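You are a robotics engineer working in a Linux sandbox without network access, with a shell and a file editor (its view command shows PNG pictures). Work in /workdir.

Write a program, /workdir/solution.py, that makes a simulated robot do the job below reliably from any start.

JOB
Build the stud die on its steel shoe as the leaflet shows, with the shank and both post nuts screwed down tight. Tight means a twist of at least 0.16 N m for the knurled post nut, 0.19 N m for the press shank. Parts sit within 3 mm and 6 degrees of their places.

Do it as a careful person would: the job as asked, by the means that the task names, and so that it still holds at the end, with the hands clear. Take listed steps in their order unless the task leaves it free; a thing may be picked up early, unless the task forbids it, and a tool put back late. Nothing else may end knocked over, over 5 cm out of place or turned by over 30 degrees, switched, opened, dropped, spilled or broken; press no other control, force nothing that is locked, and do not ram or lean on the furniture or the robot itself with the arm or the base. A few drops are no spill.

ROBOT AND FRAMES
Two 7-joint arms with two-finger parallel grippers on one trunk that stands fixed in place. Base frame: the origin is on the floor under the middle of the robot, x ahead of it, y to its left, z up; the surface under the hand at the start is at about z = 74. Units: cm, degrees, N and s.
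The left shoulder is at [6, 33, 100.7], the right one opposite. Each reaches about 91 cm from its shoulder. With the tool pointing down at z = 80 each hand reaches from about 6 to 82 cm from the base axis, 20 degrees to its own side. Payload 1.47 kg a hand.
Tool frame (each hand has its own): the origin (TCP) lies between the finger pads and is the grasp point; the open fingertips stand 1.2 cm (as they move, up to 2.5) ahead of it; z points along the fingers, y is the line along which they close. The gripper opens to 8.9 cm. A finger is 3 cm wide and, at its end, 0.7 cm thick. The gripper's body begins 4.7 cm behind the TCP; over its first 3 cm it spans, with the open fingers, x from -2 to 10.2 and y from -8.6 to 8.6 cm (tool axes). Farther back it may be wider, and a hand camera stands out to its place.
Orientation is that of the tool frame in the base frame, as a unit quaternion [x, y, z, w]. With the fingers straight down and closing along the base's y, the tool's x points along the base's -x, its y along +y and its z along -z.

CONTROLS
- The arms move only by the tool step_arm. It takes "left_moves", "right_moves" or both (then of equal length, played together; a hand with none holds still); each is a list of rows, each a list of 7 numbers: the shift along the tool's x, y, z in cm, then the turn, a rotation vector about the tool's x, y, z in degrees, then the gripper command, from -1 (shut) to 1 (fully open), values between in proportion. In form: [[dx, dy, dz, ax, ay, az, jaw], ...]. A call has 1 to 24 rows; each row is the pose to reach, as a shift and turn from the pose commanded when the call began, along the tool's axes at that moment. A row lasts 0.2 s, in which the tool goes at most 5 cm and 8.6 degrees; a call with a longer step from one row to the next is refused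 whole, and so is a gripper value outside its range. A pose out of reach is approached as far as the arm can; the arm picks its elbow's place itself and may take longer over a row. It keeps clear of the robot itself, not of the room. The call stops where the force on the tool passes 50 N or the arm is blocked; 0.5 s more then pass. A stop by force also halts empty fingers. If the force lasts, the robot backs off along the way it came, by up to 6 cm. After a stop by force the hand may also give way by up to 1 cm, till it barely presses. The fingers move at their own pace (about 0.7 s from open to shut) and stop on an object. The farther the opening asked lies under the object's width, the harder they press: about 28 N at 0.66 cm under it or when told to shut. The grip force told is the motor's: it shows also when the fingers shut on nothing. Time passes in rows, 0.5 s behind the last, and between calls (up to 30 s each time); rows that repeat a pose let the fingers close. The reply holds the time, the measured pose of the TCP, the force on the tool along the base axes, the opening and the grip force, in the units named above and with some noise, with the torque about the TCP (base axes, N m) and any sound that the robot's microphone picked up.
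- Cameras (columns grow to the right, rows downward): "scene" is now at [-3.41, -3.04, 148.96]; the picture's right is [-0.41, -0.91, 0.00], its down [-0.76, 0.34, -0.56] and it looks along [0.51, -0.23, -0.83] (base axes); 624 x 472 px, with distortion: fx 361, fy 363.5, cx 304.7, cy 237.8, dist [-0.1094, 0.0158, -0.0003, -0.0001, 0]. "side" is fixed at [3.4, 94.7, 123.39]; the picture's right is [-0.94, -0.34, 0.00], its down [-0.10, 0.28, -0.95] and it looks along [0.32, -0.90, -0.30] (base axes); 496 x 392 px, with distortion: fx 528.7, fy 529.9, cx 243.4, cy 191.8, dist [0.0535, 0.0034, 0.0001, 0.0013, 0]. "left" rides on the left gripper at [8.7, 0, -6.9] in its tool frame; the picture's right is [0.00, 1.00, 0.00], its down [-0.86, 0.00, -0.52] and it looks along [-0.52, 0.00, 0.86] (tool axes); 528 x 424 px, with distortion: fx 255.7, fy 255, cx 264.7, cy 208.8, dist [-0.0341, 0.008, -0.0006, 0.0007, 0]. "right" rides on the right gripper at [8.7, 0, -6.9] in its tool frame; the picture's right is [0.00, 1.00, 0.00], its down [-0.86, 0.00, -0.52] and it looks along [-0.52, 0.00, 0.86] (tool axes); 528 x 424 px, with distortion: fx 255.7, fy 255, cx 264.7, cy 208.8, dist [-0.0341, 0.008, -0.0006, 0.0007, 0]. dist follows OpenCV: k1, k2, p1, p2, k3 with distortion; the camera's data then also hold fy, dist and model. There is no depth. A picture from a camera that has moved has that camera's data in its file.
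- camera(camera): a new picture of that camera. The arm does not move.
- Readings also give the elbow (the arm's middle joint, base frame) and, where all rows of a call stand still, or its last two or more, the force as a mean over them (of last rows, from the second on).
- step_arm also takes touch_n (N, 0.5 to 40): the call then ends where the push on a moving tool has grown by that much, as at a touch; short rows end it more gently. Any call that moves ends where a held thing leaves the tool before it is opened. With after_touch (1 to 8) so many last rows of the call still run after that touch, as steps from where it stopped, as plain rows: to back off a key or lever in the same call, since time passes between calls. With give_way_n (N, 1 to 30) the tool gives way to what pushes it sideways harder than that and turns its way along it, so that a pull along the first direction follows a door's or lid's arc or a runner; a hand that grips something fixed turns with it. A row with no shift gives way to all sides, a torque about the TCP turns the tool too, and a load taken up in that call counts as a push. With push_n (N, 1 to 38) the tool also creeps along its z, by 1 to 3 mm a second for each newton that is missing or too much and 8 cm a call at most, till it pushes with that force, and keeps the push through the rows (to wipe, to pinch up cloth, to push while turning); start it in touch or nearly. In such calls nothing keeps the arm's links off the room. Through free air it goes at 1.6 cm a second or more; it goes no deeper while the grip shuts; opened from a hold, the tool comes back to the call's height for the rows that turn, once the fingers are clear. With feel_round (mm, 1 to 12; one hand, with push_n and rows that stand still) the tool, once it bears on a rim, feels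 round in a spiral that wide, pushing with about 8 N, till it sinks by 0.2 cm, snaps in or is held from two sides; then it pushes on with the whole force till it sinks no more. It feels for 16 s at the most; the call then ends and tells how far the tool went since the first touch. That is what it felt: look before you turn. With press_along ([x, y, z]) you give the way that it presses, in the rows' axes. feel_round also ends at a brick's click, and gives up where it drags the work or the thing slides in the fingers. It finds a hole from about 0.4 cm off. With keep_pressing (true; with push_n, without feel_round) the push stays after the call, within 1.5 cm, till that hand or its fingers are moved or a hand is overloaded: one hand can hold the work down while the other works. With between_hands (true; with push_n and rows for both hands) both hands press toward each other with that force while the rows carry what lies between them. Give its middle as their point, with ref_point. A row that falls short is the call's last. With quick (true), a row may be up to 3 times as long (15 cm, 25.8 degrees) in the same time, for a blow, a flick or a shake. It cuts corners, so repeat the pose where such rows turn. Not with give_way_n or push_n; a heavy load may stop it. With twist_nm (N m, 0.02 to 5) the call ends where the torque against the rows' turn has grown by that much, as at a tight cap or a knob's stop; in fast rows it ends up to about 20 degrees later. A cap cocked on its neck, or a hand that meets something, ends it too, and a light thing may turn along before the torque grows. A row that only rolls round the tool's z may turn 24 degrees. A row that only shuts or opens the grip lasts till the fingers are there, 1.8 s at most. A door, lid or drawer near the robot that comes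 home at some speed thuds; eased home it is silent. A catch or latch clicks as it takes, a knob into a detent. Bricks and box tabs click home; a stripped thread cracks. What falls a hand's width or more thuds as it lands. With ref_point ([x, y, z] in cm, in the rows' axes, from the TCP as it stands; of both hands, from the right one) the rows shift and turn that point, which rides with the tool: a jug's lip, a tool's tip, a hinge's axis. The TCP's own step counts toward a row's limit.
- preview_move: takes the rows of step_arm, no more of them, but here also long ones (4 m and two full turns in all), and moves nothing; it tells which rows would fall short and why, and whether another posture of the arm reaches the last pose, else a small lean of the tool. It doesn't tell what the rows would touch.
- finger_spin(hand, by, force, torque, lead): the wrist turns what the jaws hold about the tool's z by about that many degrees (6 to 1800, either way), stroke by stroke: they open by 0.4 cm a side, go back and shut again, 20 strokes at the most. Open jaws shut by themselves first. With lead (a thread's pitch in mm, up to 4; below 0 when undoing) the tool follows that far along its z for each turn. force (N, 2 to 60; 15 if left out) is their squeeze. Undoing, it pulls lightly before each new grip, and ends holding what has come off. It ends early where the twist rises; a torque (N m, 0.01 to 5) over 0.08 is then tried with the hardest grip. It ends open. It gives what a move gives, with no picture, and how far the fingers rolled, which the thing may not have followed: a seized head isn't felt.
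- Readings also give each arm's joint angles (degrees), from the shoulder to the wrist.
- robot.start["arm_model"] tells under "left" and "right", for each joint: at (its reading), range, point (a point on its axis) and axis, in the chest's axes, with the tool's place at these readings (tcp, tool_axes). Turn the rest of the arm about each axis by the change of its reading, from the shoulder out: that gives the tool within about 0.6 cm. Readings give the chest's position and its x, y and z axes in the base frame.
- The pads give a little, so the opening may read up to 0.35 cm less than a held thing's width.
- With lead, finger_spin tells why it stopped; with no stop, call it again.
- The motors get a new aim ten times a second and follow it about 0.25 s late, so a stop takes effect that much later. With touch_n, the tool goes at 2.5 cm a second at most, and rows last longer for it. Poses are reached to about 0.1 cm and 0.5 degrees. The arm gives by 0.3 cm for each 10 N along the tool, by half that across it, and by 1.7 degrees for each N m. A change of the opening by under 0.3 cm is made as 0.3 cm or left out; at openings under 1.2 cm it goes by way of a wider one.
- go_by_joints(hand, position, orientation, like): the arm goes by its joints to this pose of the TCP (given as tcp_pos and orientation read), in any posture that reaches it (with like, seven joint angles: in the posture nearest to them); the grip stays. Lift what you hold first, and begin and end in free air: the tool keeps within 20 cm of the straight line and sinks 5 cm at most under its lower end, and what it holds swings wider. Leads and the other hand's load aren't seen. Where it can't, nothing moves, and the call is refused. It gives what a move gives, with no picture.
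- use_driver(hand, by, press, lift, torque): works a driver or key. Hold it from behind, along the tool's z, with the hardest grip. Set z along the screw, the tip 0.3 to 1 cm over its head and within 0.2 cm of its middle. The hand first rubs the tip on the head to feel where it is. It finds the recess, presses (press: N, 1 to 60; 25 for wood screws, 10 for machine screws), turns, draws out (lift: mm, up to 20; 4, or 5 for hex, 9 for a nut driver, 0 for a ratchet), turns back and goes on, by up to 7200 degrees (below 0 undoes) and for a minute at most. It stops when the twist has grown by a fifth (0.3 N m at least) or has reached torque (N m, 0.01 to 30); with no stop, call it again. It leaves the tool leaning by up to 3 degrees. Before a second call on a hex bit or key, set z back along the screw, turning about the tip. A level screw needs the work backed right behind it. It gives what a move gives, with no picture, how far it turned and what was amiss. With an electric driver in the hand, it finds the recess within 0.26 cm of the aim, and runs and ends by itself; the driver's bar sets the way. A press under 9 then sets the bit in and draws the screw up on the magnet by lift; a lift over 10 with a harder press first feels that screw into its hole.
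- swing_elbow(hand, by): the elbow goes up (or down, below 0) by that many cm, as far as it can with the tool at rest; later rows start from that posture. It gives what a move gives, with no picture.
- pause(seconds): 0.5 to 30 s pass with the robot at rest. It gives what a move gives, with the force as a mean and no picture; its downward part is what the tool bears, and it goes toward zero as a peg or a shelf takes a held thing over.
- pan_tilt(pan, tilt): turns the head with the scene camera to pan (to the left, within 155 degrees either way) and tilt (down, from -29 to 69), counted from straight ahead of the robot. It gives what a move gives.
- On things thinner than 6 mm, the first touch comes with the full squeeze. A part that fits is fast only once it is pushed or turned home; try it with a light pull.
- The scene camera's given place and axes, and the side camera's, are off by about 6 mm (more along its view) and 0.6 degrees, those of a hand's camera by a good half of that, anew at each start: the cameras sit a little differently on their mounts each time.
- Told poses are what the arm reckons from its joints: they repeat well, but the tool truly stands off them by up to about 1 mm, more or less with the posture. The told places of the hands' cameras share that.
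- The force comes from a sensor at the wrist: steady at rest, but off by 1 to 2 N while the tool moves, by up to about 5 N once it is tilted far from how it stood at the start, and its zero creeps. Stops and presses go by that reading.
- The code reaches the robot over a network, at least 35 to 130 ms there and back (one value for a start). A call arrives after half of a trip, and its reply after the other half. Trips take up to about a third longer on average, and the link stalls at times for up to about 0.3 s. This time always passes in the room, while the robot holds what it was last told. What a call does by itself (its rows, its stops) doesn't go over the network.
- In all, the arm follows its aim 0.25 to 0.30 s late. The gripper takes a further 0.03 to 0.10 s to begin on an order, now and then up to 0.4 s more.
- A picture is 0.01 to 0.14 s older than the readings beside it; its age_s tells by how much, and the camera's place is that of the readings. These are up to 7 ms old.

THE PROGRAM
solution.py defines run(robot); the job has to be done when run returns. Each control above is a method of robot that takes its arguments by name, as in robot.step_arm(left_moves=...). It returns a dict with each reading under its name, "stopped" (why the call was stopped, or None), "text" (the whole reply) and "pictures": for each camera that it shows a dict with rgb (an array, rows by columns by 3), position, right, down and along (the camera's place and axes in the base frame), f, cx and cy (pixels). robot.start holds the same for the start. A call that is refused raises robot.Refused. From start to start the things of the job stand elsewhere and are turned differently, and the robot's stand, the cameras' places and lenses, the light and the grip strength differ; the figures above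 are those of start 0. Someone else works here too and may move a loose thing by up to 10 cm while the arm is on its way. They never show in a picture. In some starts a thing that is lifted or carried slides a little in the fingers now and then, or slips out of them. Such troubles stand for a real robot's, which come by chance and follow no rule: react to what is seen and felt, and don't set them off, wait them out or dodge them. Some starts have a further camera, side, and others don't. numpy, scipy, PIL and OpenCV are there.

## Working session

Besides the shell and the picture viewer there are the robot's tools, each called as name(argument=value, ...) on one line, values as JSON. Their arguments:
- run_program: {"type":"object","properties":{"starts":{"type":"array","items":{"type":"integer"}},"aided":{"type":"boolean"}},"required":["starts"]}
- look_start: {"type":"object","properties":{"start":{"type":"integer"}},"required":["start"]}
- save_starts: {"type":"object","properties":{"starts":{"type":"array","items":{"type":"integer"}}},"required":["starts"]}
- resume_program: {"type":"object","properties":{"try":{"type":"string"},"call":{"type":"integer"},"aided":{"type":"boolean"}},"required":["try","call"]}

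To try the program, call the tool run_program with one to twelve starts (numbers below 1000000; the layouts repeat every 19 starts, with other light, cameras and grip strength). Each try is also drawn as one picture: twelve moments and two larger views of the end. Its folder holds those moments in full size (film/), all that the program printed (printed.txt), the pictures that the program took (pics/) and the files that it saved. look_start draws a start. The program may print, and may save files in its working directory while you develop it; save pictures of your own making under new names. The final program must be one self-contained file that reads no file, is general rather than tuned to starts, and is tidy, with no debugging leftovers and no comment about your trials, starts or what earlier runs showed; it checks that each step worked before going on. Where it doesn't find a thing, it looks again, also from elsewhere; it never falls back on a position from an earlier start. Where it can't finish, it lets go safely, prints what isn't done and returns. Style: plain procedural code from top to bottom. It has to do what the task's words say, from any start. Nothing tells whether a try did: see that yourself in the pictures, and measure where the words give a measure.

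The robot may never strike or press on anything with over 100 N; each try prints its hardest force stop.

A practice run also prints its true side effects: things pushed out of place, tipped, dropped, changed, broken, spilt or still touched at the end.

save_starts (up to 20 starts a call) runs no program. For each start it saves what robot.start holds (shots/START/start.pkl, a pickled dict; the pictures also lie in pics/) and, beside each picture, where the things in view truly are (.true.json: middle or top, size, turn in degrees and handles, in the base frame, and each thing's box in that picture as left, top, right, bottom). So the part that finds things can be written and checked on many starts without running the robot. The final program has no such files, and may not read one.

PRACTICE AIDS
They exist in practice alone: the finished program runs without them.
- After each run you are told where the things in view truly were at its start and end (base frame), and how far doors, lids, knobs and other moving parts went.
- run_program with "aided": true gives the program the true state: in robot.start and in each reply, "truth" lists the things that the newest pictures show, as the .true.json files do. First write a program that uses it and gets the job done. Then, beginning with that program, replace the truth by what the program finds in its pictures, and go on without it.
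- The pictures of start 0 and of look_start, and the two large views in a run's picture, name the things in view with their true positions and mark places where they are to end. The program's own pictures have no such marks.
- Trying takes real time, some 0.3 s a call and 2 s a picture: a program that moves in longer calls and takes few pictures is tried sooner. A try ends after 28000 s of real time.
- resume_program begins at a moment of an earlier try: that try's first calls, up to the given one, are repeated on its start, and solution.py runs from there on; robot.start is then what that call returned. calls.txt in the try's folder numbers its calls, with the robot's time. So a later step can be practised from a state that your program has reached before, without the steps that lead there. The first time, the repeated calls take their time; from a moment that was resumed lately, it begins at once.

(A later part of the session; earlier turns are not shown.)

```bash
cd /workdir; for s in 140 142 144; do echo "== $s"; python3 tb.py 029_start$s 'GAVE UP' 4200; done; grep -h "nudge" runs/029_*/out.txt | wc -l
```

```text
== 140
pin 739.5 call 365 | sight pin left 0 0.0 170 0.9 0.84 0.64 [-0.07 0.17] 0.0 | grip 1.16 | INJECT pin [53.03, -13.86, 87.02] 0.0 | part slipped out of fingers!! | @381 | inspect pin 0.53 0.24 | appraise pin lying [51.87 -5.28 76.5] 70 0.42 0 [0.48, 0.5, 0.42] | #425 {(51.9, -5.5, 77.1): (90, -26), (53.1, -6.2, 77.0): (0, 23), (46.9, -6.2, 77.0): (0, -90)} | pin could not be gripped where it was!! | @425 | inspect pin 0.53 0.42 | appraise pin lying [51.87 -5.28 76.5] 70 0.45 0 [0.48, 0.48, 0.45] | #466 {(51.9, -5.5, 77.1): (90, -26), (53.1, -6.2, 77.0): (0, 23), (46.9, -6.2, 77.0): (0, -90)} | pin could not be gripped where it was!! | @466 | inspect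 pin 0.55 0.38 | appraise pin lying [51.87 -5.28 76.5] 70 0.43 0 [0.49, 0.5, 0.43] | #507 {(51.9, -5.5, 77.1): (90, -26), (53.1, -6.2, 77.0): (0, 23), (46.9, -6.2, 77.0): (0, -90)} | pin could not be gripped where it was!! | @507 | inspect pin 0.57 0.33 | appraise pin lying [51.87 -5.28 76.5] 70 0.44 0 [0.5, 0.49, 0.44] | #548 {(51.9, -5.5, 77.1): (90, -26), (53.1, -6.2, 77.0): (0, 23), (46.9, -6.2, 77.0): (0, -90)} | pin could not be gripped where it was!! | @548 | inspect pin 0.55 0.33 | appraise pin lying [51.87 -5.28 76.5] 70 0.42 0 [0.47, 0.48, 0.42] | #589 {(51.9, -5.5, 77.1): (90, -26), (53.1, -6.2, 77.0): (0, 23), (46.9, -6.2, 77.0): (0, -90)} | pin could not be gripped where it was!! | @589 | inspect pin 0.54 0.35 | appraise pin lying [51.87 -5.13 76.5] 70 0.41 0 [0.49, 0.48, 0.41] | #630 {(51.9, -5.5, 77.1): (90, -26), (53.1, -6.2, 77.0): (0, 23), (46.9, -6.2, 77.0): (0, -90)} | pin could not be gripped where it was!! | @630 | inspect pin 0.54 0.29 | appraise pin lying [51.87 -5.13 76.5] 70 0.43 0 [0.49, 0.49, 0.43] | #671 {(51.9, -5.5, 77.1): (90, -26), (53.1, -6.2, 77.0): (0, 23), (46.9, -6.2, 77.0): (0, -90)} | pin could not be gripped where it was!! | @671 | inspect pin 0.55 0.36 | appraise pin lying [51.87 -5.13 76.5] 70 0.4 0 [0.49, 0.49, 0.4] | #712 {(51.9, -5.5, 77.1): (90, -26), (53.1, -6.2, 77.0): (0, 23), (46.9, -6.2, 77.0): (0, -90)} | pin could not be gripped where it was!! | @712 | inspect pin 0.55 0.33 | appraise pin lying askew [51.87 -5.28 76.] 60 0.42 0 [0.47, 0.51, 0.42] | #755 {(51.9, -5.5, 77.1): (90, -26), (53.1, -6.2, 77.0): (0, 23), (46.9, -6.2, 77.0): (0, -90)} | appraise pin inverted askew [51.81 27.51 74.] 0 0.62 0.32 [0.61, 0.65, 0.43] | #763 {} | grab pin left 0 0.0 turn 0 gap 2.4 tips 2.0 [51.8 27.5 74.] 180 3.8 | grip 0.0 | pin was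 not gripped!! | @768 | GAVE UP pin pin could not be fitted !! {(51.9, -5.5, 77.1): (90, -26), (46.9, -13.8, 77.0): (0, -120), (53.1, -6.2, 77.0): (0, 23) | Not fitted: collar, collar, spring, spring, punch plate, punch, punch, keeper plate, dowel, dowel, shank, nut, nut.

== 142
pilot 230.3 call 113 | sight pilot right 10 0.0 230 0.8 0.76 0.53 [-0.07 0.12] 0.0 | grip 4.24 | held [-0.05 -0.07 -0.] [0.44 -0.] [0.26, 0.07, 0.05, -0.02] | INJECT pilot [64.85, -10.21, 81.84] 0.0 | part slipped out of fingers!! | @133 | inspect pilot 0.76 0.42 | appraise pilot inverted askew [65.31 -10.3 75.3] 0 0.68 0.41 [0.67, 0.68, 0.33] | #179 {(65.2, -10.2, 77.4): (17, -47)} | appraise pilot standing askew [59.69 21.38 74.] 0 0.23 0.06 [0.23, 0.22, 0.06] | #191 {} | appraise pilot inverted askew [65.24 -10.27 75.3] 0 0.65 0.39 [0.58, 0.65, 0.33] | #200 {(65.2, -10.2, 77.4): (17, -47)} | grab pilot right 15 -0.68 turn 90 gap 2.4 tips 3.4 [65.3 -10.3 74.5] 90 9.8 | grip 4.4 | put pilot True [60. -29. 80.] -176 15.0 [0.04 -0.04 -0.79] | appraise pilot inverted askew [59.88 -29.23 74.] 0 0.68 0.42 [0.66, 0.68, 0.28] | #215 {(59.9, -29.2, 75.6): (0, 49)} | pilot has not stayed as it was put!! | @215 | inspect pilot 0.16 0.25 | appraise pilot inverted askew [59.94 -29.29 74.] 0 0.74 0.4 [0.72, 0.74, 0.23] | #262 {(59.9, -29.2, 75.6): (0, 49)} | appraise pilot inverted askew [59.94 -29.17 74.] 0 0.73 0.4 [0.7, 0.73, 0.27] | #268 {(59.9, -29.2, 75.6): (0, 49)} | appraise pilot standing askew [59.85 -29.25 74.] 0 0.67 0.37 [0.67, 0.65, 0.27] | #274 {(59.9, -29.2, 75.6): (0, 49)} | appraise pilot inverted askew [59.87 -29.24 74.] 0 0.67 0.41 [0.66, 0.67, 0.27] | #280 {(59.9, -29.2, 75.6): (0, 49)} | appraise pilot lying askew [63.81 -9.25 76.] 0 0.18 0 [0.3, 0.24, 0.18] | #287 {} | appraise pilot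 standing askew [59.65 21.1 74.] 0 0.22 0.08 [0.22, 0.22, 0.06] | #297 {} | appraise pilot lying askew [59.83 -28.6 74.] 0 0.26 0 [0.38, 0.36, 0.26] | #306 {(59.9, -29.2, 75.6): (0, 49)} | grab pilot right 0 0.0 turn 0 gap 2.4 tips 0.2 [59.9 -29.3 74.] 180 0.3 | grip 4.29 | put pilot True [60. -29. 77.] -176 0.0 [0.02 -0.04 -0.01] | appraise pilot inverted askew [59.95 -29.05 74.] 0 0.67 0.41 [0.65, 0.67, 0.27] | #322 {(59.9, -29.1, 75.6): (0, 53)} | pilot has not stayed as it was put!! | @322 | inspect pilot 0.16 0.29 | appraise pilot inverted askew [60.03 -29.01 74.] 0 0.73 0.42 [0.71, 0.73, 0.23] | #367 {(59.9, -29.1, 75.6): (0, 53)} | appraise pilot inverted askew [59.99 -29.16 74.] 0 0.72 0.4 [0.7, 0.72, 0.24] | #373 {(59.9, -29.1, 75.6): (0, 53)} | appraise pilot inverted askew [59.9 -29.02 74.] 0 0.69 0.39 [0.68, 0.69, 0.28] | #379 {(59.9, -29.1, 75.6): (0, 53)} | appraise pilot inverted askew [59.96 -29.07 74.] 0 0.68 0.4 [0.68, 0.68, 0.26] | #385 {(59.9, -29.1, 75.6): (0, 53)} | appraise pilot inverted askew [59.88 -28.96 74.] 0 0.53 0.28 [0.48, 0.53, 0.3] | #392 {(59.9, -29.1, 75.6): (0, 53)} | grab pilot right 0 0.0 turn 90 gap 2.4 tips 0.2 [60. -29. 74.] 270 0.5 | grip 4.24 | put pilot True [60. -29. 77.] -206 0.0 [0.02 0.01 0.06] | appraise pilot inverted askew [60.1 -29.02 74.] 0 0.69 0.41 [0.68, 0.69, 0.26] | #409 {(60.1, -29.0, 75.6): (0, -62)} | pilot has not stayed as it was put!! | @409 | inspect pilot 0.15 0.22 | appraise pilot inverted askew [60.16 -29.04 74.] 0 0.74 0.42 [0.72, 0.74, 0.24] | #456 {(60.1, -29.0, 75.6): (0, -62)} | appraise pilot inverted askew [60.14 -28.92 74.] 0 0.72 0.41 [0.7, 0.72, 0.29] | #462 {(60.1, -29.0, 75.6): (0, -62)} | appraise pilot standing askew [60.06 -29. 74.] 0 0.66 0.32 [0.66, 0.66, 0.28] | #468 {(60.1, -29.0, 75.6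): (0, -62)} | appraise pilot inverted askew [60.1 -29.02 74.] 0 0.69 0.42 [0.67, 0.69, 0.27] | #474 {(60.1, -29.0, 75.6): (0, -62)} | appraise pilot standing askew [60.09 -29. 74.] 0 0.46 0.37 [0.46, 0.46, 0.27] | #481 {(60.1, -29.0, 75.6): (0, -62)} | grab pilot right 0 0.0 turn 90 gap 2.4 tips 0.2 [60.2 -29. 74.] 90 0.5 | grip 4.29 | put pilot True [60. -29. 77.] -206 0.0 [0. -0.04 -0.02] | appraise pilot inverted askew [59.96 -29.02 74.] 0 0.68 0.4 [0.67, 0.68, 0.27] | #497 {(60.0, -29.0, 75.6): (0, 2)} | pilot has not stayed as it was put!! | @497 | inspect pilot 0.16 0.22 | appraise pilot inverted askew [60.03 -29.08 74.] 0 0.74 0.41 [0.72, 0.74, 0.24] | #543 {(60.0, -29.0, 75.6): (0, 2)} | appraise pilot inverted askew [60.01 -28.95 74.] 0 0.72 0.44 [0.69, 0.72, 0.28] | #549 {(60.0, -29.0, 75.6): (0, 2)} | appraise pilot standing askew [59.98 -29.05 74.] 0 0.6

== 144
pin 1193.2 call 541 | sight pin left 0 0.0 170 0.9 0.81 0.77 [0. -0.04] -0.0 | grip 1.18 | INJECT pin [43.08, -8.84, 85.58] 0.0 | part slipped out of fingers!! | @556 | inspect pin 0.58 0.26 | appraise pin lying askew [40.89 1.73 76.] 160 0.45 0 [0.5, 0.48, 0.46] | #598 {} | appraise pin inverted askew [43.76 23.58 76.4] 0 0.65 0.41 [0.62, 0.65, 0.27] | #608 {} | appraise pin standing askew [41.46 30.39 76.4] 0 0.66 0.45 [0.66, 0.59, 0.31] | #614 {} | appraise pin inverted askew [41.52 23.44 74.] 0 0.55 0.29 [0.6, 0.62, 0.41] | #620 {} | pin could not be gripped where it was!! | @620 | inspect pin 0.58 0.2 | appraise pin lying askew [40.84 1.73 76.] 160 0.46 0 [0.49, 0.51, 0.46] | #662 {} | appraise pin inverted askew [43.77 23.53 76.4] 0 0.62 0.33 [0.62, 0.61, 0.26] | #670 {} | appraise pin inverted askew [41.52 23.47 74.] 0 0.54 0.29 [0.59, 0.61, 0.4] | #676 {} | pin could not be gripped where it was!!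 | @676 | inspect pin 0.57 0.29 | appraise pin lying askew [40.84 1.73 76.] 160 0.45 0 [0.48, 0.47, 0.46] | #722 {} | appraise pin inverted askew [41.28 22.97 75.2] 0 0.52 0.36 [0.6, 0.61, 0.26] | #732 {} | appraise pin inverted askew [41.41 30.45 76.4] 0 0.64 0.48 [0.64, 0.58, 0.31] | #738 {} | pin could not be gripped where it was!! | @738 | inspect pin 0.56 0.26 | appraise pin lying askew [40.84 1.73 76.] 160 0.44 0 [0.48, 0.49, 0.46] | #783 {} | appraise pin inverted askew [41.53 23.46 74.] 0 0.55 0.3 [0.59, 0.6, 0.4] | #791 {} | pin could not be gripped where it was!! | @791 | inspect pin 0.57 0.24 | appraise pin lying askew [40.84 1.73 76.] 160 0.45 0 [0.49, 0.51, 0.46] | #834 {} | appraise pin inverted askew [41.52 30.4 76.4] 0 0.65 0.44 [0.65, 0.58, 0.33] | #844 {} | appraise pin lying askew [45.14 1.13 74.] 90 0.4 0 [0.53, 0.48, 0.4] | #853 {} | appraise pin inverted askew [41.51 23.48 74.] 0 0.55 0.29 [0.59, 0.6, 0.42] | #861 {} | pin could not be gripped where it was!! | @861 | inspect pin 0.58 0.23 | appraise pin lying askew [40.84 1.73 76.] 160 0.45 0 [0.48, 0.48, 0.47] | #904 {} | appraise pin inverted askew [41.45 30.44 76.4] 0 0.64 0.47 [0.64, 0.58, 0.32] | #914 {} | appraise pin inverted askew [41.51 23.44 74.] 0 0.57 0.32 [0.61, 0.61, 0.41] | #920 {} | grab pin left 0 0.0 turn 0 gap 2.4 tips 2.0 [41.5 23.4 74.] 180 3.5 | grip 0.0 | pin was not gripped!! | @925 | inspect pin 0.57 0.24 | appraise pin lying askew [40.84 1.73 76.] 160 0.46 0 [0.49, 0.5, 0.46] | #970 {} | appraise pin inverted askew [41.58 23.33 74.] 0 0.55 0.29 [0.58, 0.6, 0.39] | #978 {} | pin could not be gripped where it was!! | @978 | inspect pin 0.56 0.21 | appraise pin lying askew [40.84 1.73 76.] 160 0.46 0 [0.5, 0.5, 0.47] | #1021 {} | appraise pin inverted askew [41.52 23.5 74.] 0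 0.56 0.3 [0.59, 0.6, 0.4] | #1031 {} | appraise pin inverted askew [41.44 30.4 76.4] 0 0.65 0.45 [0.65, 0.59, 0.31] | #1037 {} | appraise pin lying askew [45.14 4.38 74.] 90 0.4 0 [0.39, 0.37, 0.4] | #1046 {} | pin could not be gripped where it was!! | @1046 | inspect pin 0.55 0.27 | appraise pin lying [40.99 1.88 76.5] 160 0.47 0 [0.48, 0.47, 0.47] | #1091 {} | pin could not be gripped where it was!! | @1091 | GAVE UP pin pin could not be fitted !! {} | Not fitted: collar, collar, spring, spring, punch plate, punch, punch, keeper plate, dowel, dowel, shank, nut, nut.

0
```

```bash
cd /workdir; cat solution.py; ls; wc -l src/*.py
```

```text
import sys; sys.path.insert(0,'/workdir')
import rec, die, inject
inject.P=0.6; inject.LAST=7; inject.MOST=4; inject.SEED=2
def run(robot):
    rec.play(robot, inject.run)
__pycache__
ba.py
build.sh
die.py
dv.py
e1.py
e2.py
e3.py
e4.py
e5.py
e6.py
e7.py
e8.py
e9.py
ed.py
endpics.py
final.sh
fit2.py
flip.py
flip2.py
hs.py
inject.py
kin.py
lib.py
lv.py
mont.py
pics
rec.py
rp.py
runs
sc.py
scatter.py
shots
solution.py
src
start0
t1.py
t10.py
t11.py
t12.py
t13.py
t14.py
t15.py
t16.py
t17.py
t18.py
t19.py
t2.py
t20.py
t21.py
t22.py
t23.py
t24.py
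t25.py
t26.py
t27.py
t28.py
t29.py
t3.py
t30.py
t31.py
t32.py
t33.py
t34.py
t35.py
t36.py
t37.py
t38.py
t39.py
t4.py
t40.py
t41.py
t42.py
t43.py
t44.py
t45.py
t5.py
t6.py
t7.py
t8.py
t9.py
tb.py
tmp
tr.py
  277 src/a_base.py
  204 src/b_see.py
  152 src/c_shapes.py
  447 src/d_survey.py
  715 src/e_handle.py
 1795 total
```

```bash
cd /workdir; cat src/d_survey.py
```

```text
# ------------------------------------------------------- the room and its map

WORK_AREA = (26, 54)
MAP_CELL = 0.2
MAP_SIZE = (550, 800)
MARGINS = ((1.6, 0.0), (1.0, 0.3), (0.6, 0.8), (0.2, 2.5))


def map_cells(job, points):
    """The (column, row) of points in the height map."""
    cells = np.round((np.asarray(points)[..., :2] - job.corner) / MAP_CELL).astype(np.int32)
    return np.clip(cells, 0, np.array(MAP_SIZE, np.int32) - 1)


def read_map(job, values, points):
    column, row = map_cells(job, points).T
    return values[row, column]


def map_places(job):
    """The x and y of all cells of the height map."""
    return np.meshgrid(*(job.corner[axis] + MAP_CELL * np.arange(MAP_SIZE[axis]) for axis in (0, 1)))


def paint(job, heights, thing, length, width, top):
    """Raises the map to top over a rectangle round a thing, or over a disc if width is None."""
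    if width is None:
        border = ring(0, 0, 0, length / 2)[:, :2]
    else:
        border = np.array([[1, 1], [1, -1], [-1, -1], [-1, 1]]) * [length / 2, width / 2]
    mask = np.zeros(heights.shape, np.uint8)
    cv2.fillConvexPoly(mask, map_cells(job, [own_point(thing, x, y, 0) for x, y in border]), 1)
    heights[mask > 0] = np.maximum(heights[mask > 0], top)


def all_parts(job):
    return job.parts + [seat.part for seat in job.seats if seat.part]


def height_map(job, parts, ground=TABLE):
    """The heights of the ground, the shoe, the rack and these parts."""
    heights = np.full(MAP_SIZE[::-1], ground, np.float32)
    paint(job, heights, job.shoe, 24.8, 11.2, TABLE + 2.5)
    paint(job, heights, job.rack, 17.5, 8.0, TABLE + RACK.height)
    for part in parts:
        looks = part.looks
        paint(job, heights, part, looks.length, None if looks.round else looks.width, part.position[2] + looks.height)
        if part.kind == "punch plate":
            paint(job, heights, part, 1.0, None, part.position[2] + STUD_TOP)
    return heights


def surfaces(job):
    """The heights of all that is flat enough for a fallen part to rest on."""
    return height_map(job, [part for part in all_parts(job) if not SHAPES[part.kind].round])


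def chart_room(job, views):
    """Maps the table's edges, the wall, the leaflet and whatever else is not part of the job."""
    wood = evidence(views, TABLE, job.corner, MAP_SIZE, MAP_CELL, "wood")[..., 2]
    x, y = map_places(job)
    bare = cv2.erode((wood > 0.7).astype(np.uint8), np.ones((11, 11))) > 0
    job.front, job.wall = np.percentile(x[bare], 0.2) - 1.0, np.percentile(y[bare], 0.2) - 2.0
    known = cv2.dilate(height_map(job, job.parts, 0), np.ones((15, 15))) > 0
    other = cv2.morphologyEx(((wood < 0.3) & ~known).astype(np.uint8), cv2.MORPH_OPEN, np.ones((5, 5))) > 0
    job.ground = np.where(other & (x > job.front + 2.0), TABLE + 5.0, TABLE).astype(np.float32)
    job.ground[y < job.wall] = TABLE + 100.0
    if job.leaflet:
        offsets = np.dstack([x, y]) - job.leaflet.position[:2]
        along, behind = offsets @ heading(job.leaflet.yaw)[:2], offsets @ heading(job.leaflet.yaw + 90)[:2]
        under = (np.abs(along) < 21.3) & (behind > 0) & (behind < 24)
        job.ground[under] = TABLE + np.minimum(0.8 + 1.8 * behind[under], 27.0)


def obstacles(job, without=None):
    """Height maps of all that is in the way, one for each margin, widened by it."""
    heights = height_map(job, [part for part in all_parts(job) if not without or part is not without.origin], job.ground)
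    kernels = [cv2.getStructuringElement(cv2.MORPH_ELLIPSE, (2 * round(margin / MAP_CELL) + 1,) * 2) for margin, _ in MARGINS]
    return [cv2.dilate(heights, kernel) for kernel in kernels]


def gripper_points(opening, solid=False):
    """Points all over the gripper, its camera and the wrist, in the tool frame; solid fills the gap between the fingers."""
    boxes = finger_boxes(opening) + [((-2.1, 2.75), (-5.6, 5.6), (-8.7, -4.42)), ((-3.3, 3.3), (-5.6, 5.6), (-12.0, -8.7)),
                                     ((-5.6, -2.1), (-2.2, 2.2), (-11.0, -7.5)), ((7.4, 11.1), (-2.2, 2.2), (-10.0, -6.1)),
                                     ((3.3, 11.1), (-2.2, 2.2), (-12.0, -9.7))]
    if solid:
        boxes.append(((-1.6, 1.6), (-opening / 2, opening / 2), (fingertip(opening),) * 2))
    return np.vstack([box_points(*box, 0.5) for box in boxes] + [box_points((-5, 5), (-5, 5), (-32, -12), 1.5)])


def crowding(job, maps, points, position, axes):
    """What it costs to have the tool's points at this pose: 0 with room to spare, infinite where they hit."""
    world = points @ axes.T + position
    column, row = map_cells(job, world).T
    low = world[world[:, 2] < TABLE + POST_TOP + 0.08]
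    radius = np.where(low[:, 2] > TABLE + POST_TOP - 1.05, 0.5, 0.8)
    gap = min(np.min(np.linalg.norm(low[:, :2] - own_point(job.shoe, along, 0, 0)[:2], axis=1) - radius, initial=9.0)
              for along in (8.8, -8.8))
    for heights, (margin, cost) in zip(maps, MARGINS):
        if gap > margin and (world[:, 2] > heights[row, column] + 0.08).all():
            return cost + 3.0 * max(1.2 - gap, 0.0)
    return np.inf


def airspace(job, hand):
    """A function that tells how high the TCP has to be at a stance for the hand and its load to clear everything."""
    heights = np.maximum(obstacles(job)[0], TABLE + 4.8)
    for along in (8.8, -8.8):
        paint(job, heights, Record(position=own_point(job.shoe, along, 0, 0), yaw=0), 4.8, None, TABLE + POST_TOP)
    grip = job.held
    if grip:
        load = (box_round(grip.part.shape, 0, 0.8) - 0.8 * UP) @ tool_axes(0, grip.lean) + grip.offset
        points = np.vstack([gripper_points(grip.width), load])
    else:
        points = np.vstack([gripper_points(opening, True) for opening in (2.0, 5.5, OPEN)])

    def clear_height(position, turn, tilt):
        offsets = points @ pose_of(hand, position, turn, tilt)[1].T
        return (read_map(job, heights, offsets + position) - offsets[:, 2]).max() + 0.6

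    return clear_height


def unbent_way(hand, start, goal):
    """Stances from one to another; a tilted tool is righted to pass the turn at which its wrist would bend backward."""
    if start[1] * goal[1] > 0 or min(start[2], goal[2]) < 25:
        return stances_between(hand, start, goal, 3.0)
    middle = (start[0] + goal[0]) / 2, 0.0, 0.0
    return stances_between(hand, start, middle, 3.0) + stances_between(hand, middle, goal, 3.0)


def path_over(job, hand, position, yaw, tilt):
    """Poses that take the tool over everything in the way; a load is carried no higher than is needed.

    Next to the wall, the tool does its turning before it sets out or once it has arrived.
    """
    start, goal = stance(job, hand), (np.array(position, float), wrist_turn(hand, position, yaw), tilt)
    clear_height, routes = airspace(job, hand), []
    for corners in ([start, goal], [start, (start[0], *goal[1:]), goal], [start, (goal[0], *start[1:]), goal]):
        route = [start] + [each for pair in zip(corners, corners[1:]) for each in unbent_way(hand, *pair)]
        routes.append((route, np.array([clear_height(*each) for each in route])))
        if routes[-1][1].max() < HIGH + 3:
            break
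    route, needs = min(routes, key=lambda option: (option[1] > HIGH + 3).sum())
    needs = np.minimum(maximum_filter1d(needs, 3), HIGH + 3)
    if not job.held:
        needs = np.maximum(needs, [place[2] for place, _, _ in route])
    needs[[0, -1]] = np.maximum(needs[[0, -1]], [start[0][2], goal[0][2]])
    steps = np.arange(len(route))
    heights = (needs - 3.0 * np.abs(steps[:, None] - steps)).max(1)
    above = [(within_reach(hand, at_height(place, z), turn, lean)[0], turn, lean)
             for (place, turn, lean), z in zip(route, heights)]
    return poses_through(hand, [start, above[0], *above, above[-1], goal])


def travel(job, hand, position, yaw, tilt, path=path_over):
    """Takes the tool to a pose along a kind of path; where that would wind the arm up, it goes by the joints, high up."""
    poses = path(job, hand, position, yaw, tilt)
    if not winds_up(job, hand, poses):
        with suppress(OutOfReach):
            pass_through(job, hand, poses)
            return
    print("  unfold", hand, job.reading[hand + "_joint angles"], np.round(position), round(yaw), tilt)  # DEV
    rise(job, hand, HIGH + 3)
    for turn, lean in ((wrist_turn(hand, position, yaw), tilt), (0, 0)):
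        with suppress(Trouble):
            unfold(job, hand, at_height(position, HIGH + 5), turn, lean)
            break
    pass_through(job, hand, path(job, hand, position, yaw, tilt))


# -------------------------------------------------------------- the survey

def park(job, hand):
    """Takes an empty hand up and out of the other one's way."""
    rise(job, hand, HIGH)
    rest = np.array([30.0, job.shoe.position[1] - 33.0 if hand == "right" else 52.0, HIGH + 3])
    travel(job, hand, rest, bearing(hand, rest) - 180.0, 0, straight_path)


def call_on(job, hand):
    """Makes this the working hand."""
    if job.working != hand:
        park(job, job.working)
        job.working = hand


def look_from(job, hand, position, turn, tilt, path):
    """A picture with the fingers wide open, from a stance or as near to it as the arm reaches."""
    call_on(job, hand)
    rise(job, hand, HIGH if path is straight_path else min(position[2], TABLE + POST_TOP + 4.0))
    job.opening[hand] = OPEN
    travel(job, hand, *within_reach(hand, position, turn, tilt), tilt, path)
    view = look(job, hand)
    view.stance = position, turn, tilt, path
    return view


def look_down(job, hand, spot, z=HIGH):
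    """A picture of the table round a spot, from above everything that stands on it."""
    return look_from(job, hand, at_height(spot, z) - 6.0 * heading(bearing(hand, spot)), 0, 20, straight_path)


def look_round(job, hand, position):
    """Three pictures from all round a position of the tool, or from as far above it as is needed."""
    position = np.maximum(position, [-np.inf, job.wall + 15.0, 0])
    turns = (-110, 0, 110) if job.working != hand or stance(job, hand)[1] < 0 else (110, 0, -110)
    clear_height = airspace(job, hand)
    z = np.clip(max(clear_height(position, turn, 0) for turn in turns) + 1.5, position[2], HIGH + 3)
    return [look_from(job, hand, at_height(position, z), turn, 0, path_over) for turn in turns]


def find_shoe(job):
    for hand in HANDS:
        position, axes = job.aim[hand]
        follow(job, hand, straight_path(job, hand, at_height(position, 114.0), *attitude(axes)))
    unfold(job, "left", (30.0, 52.0, 112.0), 0, 0)
    unfold(job, "right", (44.0, -20.0, 112.0), 0, 20)
    for spot in ((52, -18), (40, -18), (66, -18), (52, -38), (52, 8)):
        shoe = search([look_down(job, "right", spot, 112.0)], SHOE, spot, (28, 36), yaws=np.arange(0, 180, 2.5))[0]
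        if shoe.score > 0.58:
            return shoe
    raise Hopeless("the shoe was not found")


def calibrate(job, hand):
    """Finds how the camera sits on the gripper, from its fingers and from the shoe seen all round."""
    def model(numbers, view):
        pockets = placed(POCKETS, numbers[6:9], turned([numbers[9], numbers[10], 0]) @ turned([0, 0, numbers[11]]))
        return np.vstack([pockets, placed(FINGER_EDGES, view.position, view.axes)]), numbers[:6]

    call_on(job, hand)
    spread = [0.25, 0.25, 0.35, 0.3, 0.3, 0.3, 0.5, 0.5, 0.1, 0.2, 0.2, 1.0]
    for turns, needed in (((135, 45, -45, -135), 0.75), ((-110, -20, 70, 145), 0.65), ((120, 30, -60, -145), 0.55)):
        travel(job, hand, *within_reach(hand, at_height(job.shoe.position, HIGH), turns[0], 0), 0, straight_path)
        views = []
        for turn, z in zip(turns, (TABLE + 20, TABLE + 26) * 2):
            glide(job, hand, *within_reach(hand, at_height(job.shoe.position, z), turn, 0), 0)
            views.append(look(job, hand))
        fits = [fit_edges(views, model, [0, 0, depth, 0, 0, 0, *job.shoe.position, 0, 0, job.shoe.yaw], spread,
                          (16, 11, 7, 5, 3, 2, 1.5), -1, True) for depth in (-0.5, 0.0, 0.5)]
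        numbers, support = max(fits, key=lambda fit: fit[1])
        print("cal", hand, np.round(numbers, 2), round(support, 2))  # DEV
        if support > needed:
            job.mount[hand][:] = numbers[:6]
            job.shoe_for[hand] = Record(position=at_height(numbers[6:8], TABLE), yaw=numbers[11])
            return
    raise Hopeless("the %s camera could not be calibrated" % hand)


def sweep(job, hand):
    """Pictures of this hand's side of the table."""
    return [look_down(job, hand, job.shoe.position[:2] + (x, -MIRROR[hand] * y))
            for x, y in ((-8, 10), (10, 10), (12, 36), (-8, 36))]


def blank_leaflet(job, views):
    """Leaves the leaflet, with its drawings of the parts, out of the views."""
    if job.leaflet:
        blank_out(views, np.array([own_point(job.leaflet, along, 0.5 * up, TABLE + 0.866 * up)
                                   for along in np.linspace(-21.2, 21.2, 15) for up in np.linspace(0, 30, 11)]))


def missing(job):
    """The kinds of which a part is neither fitted nor known to be anywhere."""
    return [kind for kind in SHAPES
            if sum(seat.kind == kind for seat in job.seats) > sum(part.kind == kind for part in all_parts(job))]


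def laid_out(job, views, kind):
    """Yields what looks like a part of a kind as the parts are laid out, best first, where nothing else is."""
    posture = "lying" if kind == "shank" else "standing"
    area = (job.rack.position, 8, TABLE + 0.3) if kind in RACKED else (job.middle, WORK_AREA, TABLE)
    for found in search(views, POSTURES[posture][kind], *area, count=60):
        taken = [(job.shoe, 25.5, 12.0)] + [(job.rack, 18.0, 8.5)] * (kind not in RACKED)
        taken += [(part, part.looks.length + 1.5, part.looks.width + 1.5) for part in job.parts]
        if found.score > 0.45 and not any(covers(*place, found.position) for place in taken):
            yield loose(kind, found, posture)


def survey(job, views):
    """Finds the leaflet, the rack and the parts, and maps the room."""
    job.corner, job.middle, job.table_views = job.shoe.position[:2] - (55, 75), job.shoe.position + [3, 0, 0], views
    leaflet = search(views, LEAFLET, job.shoe.position + [17, 0, 0], (14, 24))[0]
    job.leaflet = leaflet if leaflet.score > 0.6 else None
    blank_leaflet(job, views)
    job.rack = search(views, RACK, job.middle, WORK_AREA)[0]
    for kind in SHAPES:
        for part in laid_out(job, views, kind):
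            if kind in missing(job):
                job.parts.append(part)
    print("survey", [(p.kind.split()[-1], int(100 * p.score)) for p in job.parts])  # DEV
    chart_room(job, views)


# ------------------------------------------- parts that were moved or have fallen

def new_edges(view, old):
    """For each pixel, how many edges near it an older view from about the same pose had not, and its weight."""
    plane = np.array([[1, 0, 0], [0, 1, 0], [0, 0, TABLE + 2.0], [0, 0, 1]])
    before = cv2.warpPerspective(old.layers, camera_matrix(old) @ plane @ np.linalg.inv(camera_matrix(view) @ plane),
                                 view.free.shape[::-1], flags=cv2.INTER_LINEAR | cv2.WARP_INVERSE_MAP)
    now, then = (np.sqrt(sum((cv2.Sobel(layers[..., :3], -1, *order, scale=1 / 8) ** 2).sum(2) for order in ((1, 0), (0, 1))))
                 for layers in (view.layers, before))
    weight = cv2.erode(np.minimum(view.layers[..., 3], before[..., 3]), np.ones((5, 5)))
    fresh = np.clip((now - 1.3 * cv2.dilate(then, np.ones((3, 3))) - 0.01) / 0.03, 0, 1)
    return cv2.GaussianBlur(np.dstack([fresh * weight, weight]), (0, 0), 3.0)


def novelty(job, views, old_views):
    """A map of how much has newly appeared just over the surfaces, as a mean over views."""
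    points, total = np.dstack([*map_places(job), surfaces(job) + 0.9]), np.zeros((*MAP_SIZE[::-1], 2), np.float32)
    for view, old in zip(views, old_views):
        pixels = project(view, points.reshape(-1, 3)).reshape(total.shape).astype(np.float32)
        total += cv2.remap(new_edges(view, old), pixels, None, cv2.INTER_LINEAR)
    return cv2.GaussianBlur(total[..., 0] / (total[..., 1] + 0.1), (0, 0), 3.5)


def newest_places(job, news):
    """The peaks of a novelty map that lie on the table and within reach: (position, strength), strongest first."""
    x, y = map_places(job)
    near = np.minimum(*(np.hypot(x - shoulder[0], y - shoulder[1]) for shoulder in SHOULDER.values())) < 80.0
    news, places = news * (near & (x > job.front) & (y > job.wall)), []
    for _ in range(3 + len(missing(job))):
        row, column = np.unravel_index(news.argmax(), news.shape)
        places.append((np.array([x[row, column], y[row, column], TABLE]), news[row, column]))
        cv2.circle(news, (int(column), int(row)), int(3.5 / MAP_CELL), 0.0, -1)
    return places


def fit_standing(views, part):
    """Refines the place and height of a part that stands; gives the share of its edges that is seen."""
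    def model(numbers, _):
        return placed(part.looks.edges, numbers[:3], turned([0, 0, numbers[3]])), None

    numbers, support = fit_edges(views, model, [*part.position, part.yaw], [0.1, 0.1, 0.2, 1.0])
    part.position, part.yaw = numbers[:3], numbers[3]
    return support


def shades_at(view, points):
    """How light some points are in a view."""
    pixels = project(view, points)[None].astype(np.float32)
    return cv2.remap(view.layers, pixels, None, cv2.INTER_LINEAR)[0, :, :3].mean(1)


def is_domed(views, part):
    """Whether a pin's upper end is its domed top, which gleams, and not its evenly shaded foot."""
    disc = np.vstack([ring(0, 0, 3.35, radius, int(70 * radius)) for radius in (0.1, 0.2, 0.3)])[:, :3] + part.position
    return np.mean([shades_at(view, disc).std() for view in views]) > 0.14


def clashes(part, other):
    """Whether a find lies within a part that is known already."""
    apart = part.position - other.position
    return np.linalg.norm(apart) < 1.0 or (other.looks.round and distance(apart, (0, 0)) < other.looks.width / 2
                                           and abs(apart[2]) < other.looks.height - 0.5)


def appraise(job, views, kinds, place, news):
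    """The part of one of these kinds, in any posture near a place, that the views and a novelty map show best."""
    heights, finds = surfaces(job), []
    column, row = map_cells(job, place)
    levels = np.unique(heights[max(row - 10, 0):row + 11, max(column - 10, 0):column + 11])
    in_the_open = cv2.dilate(obstacles(job)[0], np.ones((13, 13)))[row, column] == TABLE
    for kind, (posture, shapes), level in product(kinds, POSTURES.items(), levels):
        span = 1.0 + 0.45 * max(SHAPES[kind].length, SHAPES[kind].height)
        hole = 1.5 if level < TABLE + 2.0 else 1.2
        for above in (-0.5, 0, 0.5, 1.0) if posture == "lying" else (-hole, -0.6, 0, 0.6):
            if kind in shapes and level + above >= TABLE and not (above and in_the_open):
                finds += [loose(kind, found, posture, stray=True, askew=above not in (0, -hole))
                          for found in search(views, shapes[kind], place, span, level + above, count=3)]
    finds = [part for part in finds if not any(clashes(part, other) for other in all_parts(job))]
    part = max(finds, key=lambda part: part.score + 0.15 * part.lying + 0.8 * read_map(job, news, part.position))
    support = 0  # DEV
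    if part.lying:
        part.askew |= part.score < part.looks.clear or part.kind != "shank" and read_map(job, news, part.position) < 0.12
    else:
        floor, support = part.position[2], fit_standing(views, part)
        part.askew |= part.score < 0.5 or part.score + support < part.looks.clear or abs(part.position[2] - floor) > 0.35
        part.position = at_height(part.position, floor)
        if part.kind == "nest pin":
            part = loose(part.kind, part, "standing" if is_domed(views, part) else "inverted", stray=True, askew=part.askew)
    print("  appraise", part.kind, "lying" if part.lying else "inverted" if part.inverted else "standing", "askew" * int(part.askew), np.round(part.position, 2), round(part.yaw), round(part.score, 2), round(support, 2), [round(max([p.score for p in finds if (p.lying, p.inverted) == key], default=0), 2) for key in ((0, 0), (0, 1), (1, 0))])  # DEV
    return part


def identify(job, kinds, place, news):
    """Looks at a place from all round for a part of one of these kinds. After letdowns there, no posture counts as sure."""
    hand = min(HANDS, key=lambda hand: distance(place, SHOULDER[hand]) + 15.0 * (hand == "left"))
    views = look_round(job, hand, at_height(place, read_map(job, surfaces(job), place) + 12.0))
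    blank_leaflet(job, views)
    views[-1].tag = "identify", kinds, place  # DEV
    part = appraise(job, views, kinds, place, news)
    part.sure = not part.askew
    part.askew |= sum(distance(letdown, part.position) < 1.5 for letdown in job.letdowns) > 1
    return part


def hunt(job, views, news):
    """Looks closely at the places where missing parts may be, likeliest first, and lists what is there."""
    newest = newest_places(job, news)
    leads = [lead for lead in newest if lead[1] > 0.3]
    leads += [(part.position, 0.0) for part in job.struck_off[:-4:-1] if part.kind in missing(job)]
    leads += [(part.position, 0.0) for kind in missing(job) for part in islice(laid_out(job, views, kind), 1)
              if part.score > 0.55]
    leads += [lead for lead in newest if 0.12 < lead[1] <= 0.3]
    print("  leads", missing(job), [(np.round(p[:2], 1).tolist(), round(float(s), 2)) for p, s in leads])  # DEV
    doubtful, visited = [], []
    for place, strength in leads:
        if not missing(job) or any(distance(place, other) < 1.0 for other in visited):
            continue
        visited.append(place)
        with suppress(OutOfReach):
            part = identify(job, missing(job), place, news)
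            if part.sure:
                job.parts.append(part)
            elif strength > 0.12:
                letdowns = sum(distance(letdown, part.position) < 1.5 for letdown in job.letdowns)
                doubtful.append((strength + part.score - 0.08 * letdowns, part))
    for merit, part in sorted(doubtful, key=lambda find: -find[0]):
        if merit > 0.5 and part.kind in missing(job):
            job.parts.append(part)


def survey_again(job, shift=(0, 0, 0)):
    """Takes the earlier pictures anew, strikes off the parts that are gone, and hunts for them where things have appeared."""
    die_views = [look_from(job, view.hand, *view.stance) for view in job.die_views]
    views = [look_from(job, view.hand, view.stance[0] + shift, *view.stance[1:]) for view in job.table_views]
    blank_leaflet(job, views + die_views)
    print("  again", [(p.kind.split()[-1], int(100 * p.score), int(100 * search(views, p.looks, p.position, 0.4, p.position[2], [p.yaw])[0].score)) for p in job.parts])  # DEV
    for part in job.parts:
        score = search(views, part.looks, part.position, 0.4, part.position[2], [part.yaw])[0].score
        if part.stray or score < part.score - 0.15 and not any(shift):
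            strike_off(job, part)
    for part in job.parts if any(shift) else ():
        blank_out(views, box_round(part.looks, 0.4) @ turned([0, 0, part.yaw]).T + part.position)
    die = np.vstack([box_points((-13.5, 13.5), (-6.5, 6.5), (0, 2.6), 99), box_points((-11, 11), (-3, 3), (0, 17), 99)])
    blank_out(views, die @ turned([0, 0, job.shoe.yaw]).T + job.shoe.position)
    hunt(job, views, np.maximum(novelty(job, views, job.table_views), novelty(job, die_views, job.die_views)))


def strike_off(job, part):
    job.parts = [other for other in job.parts if other is not part.origin]
    job.struck_off.append(part)
```

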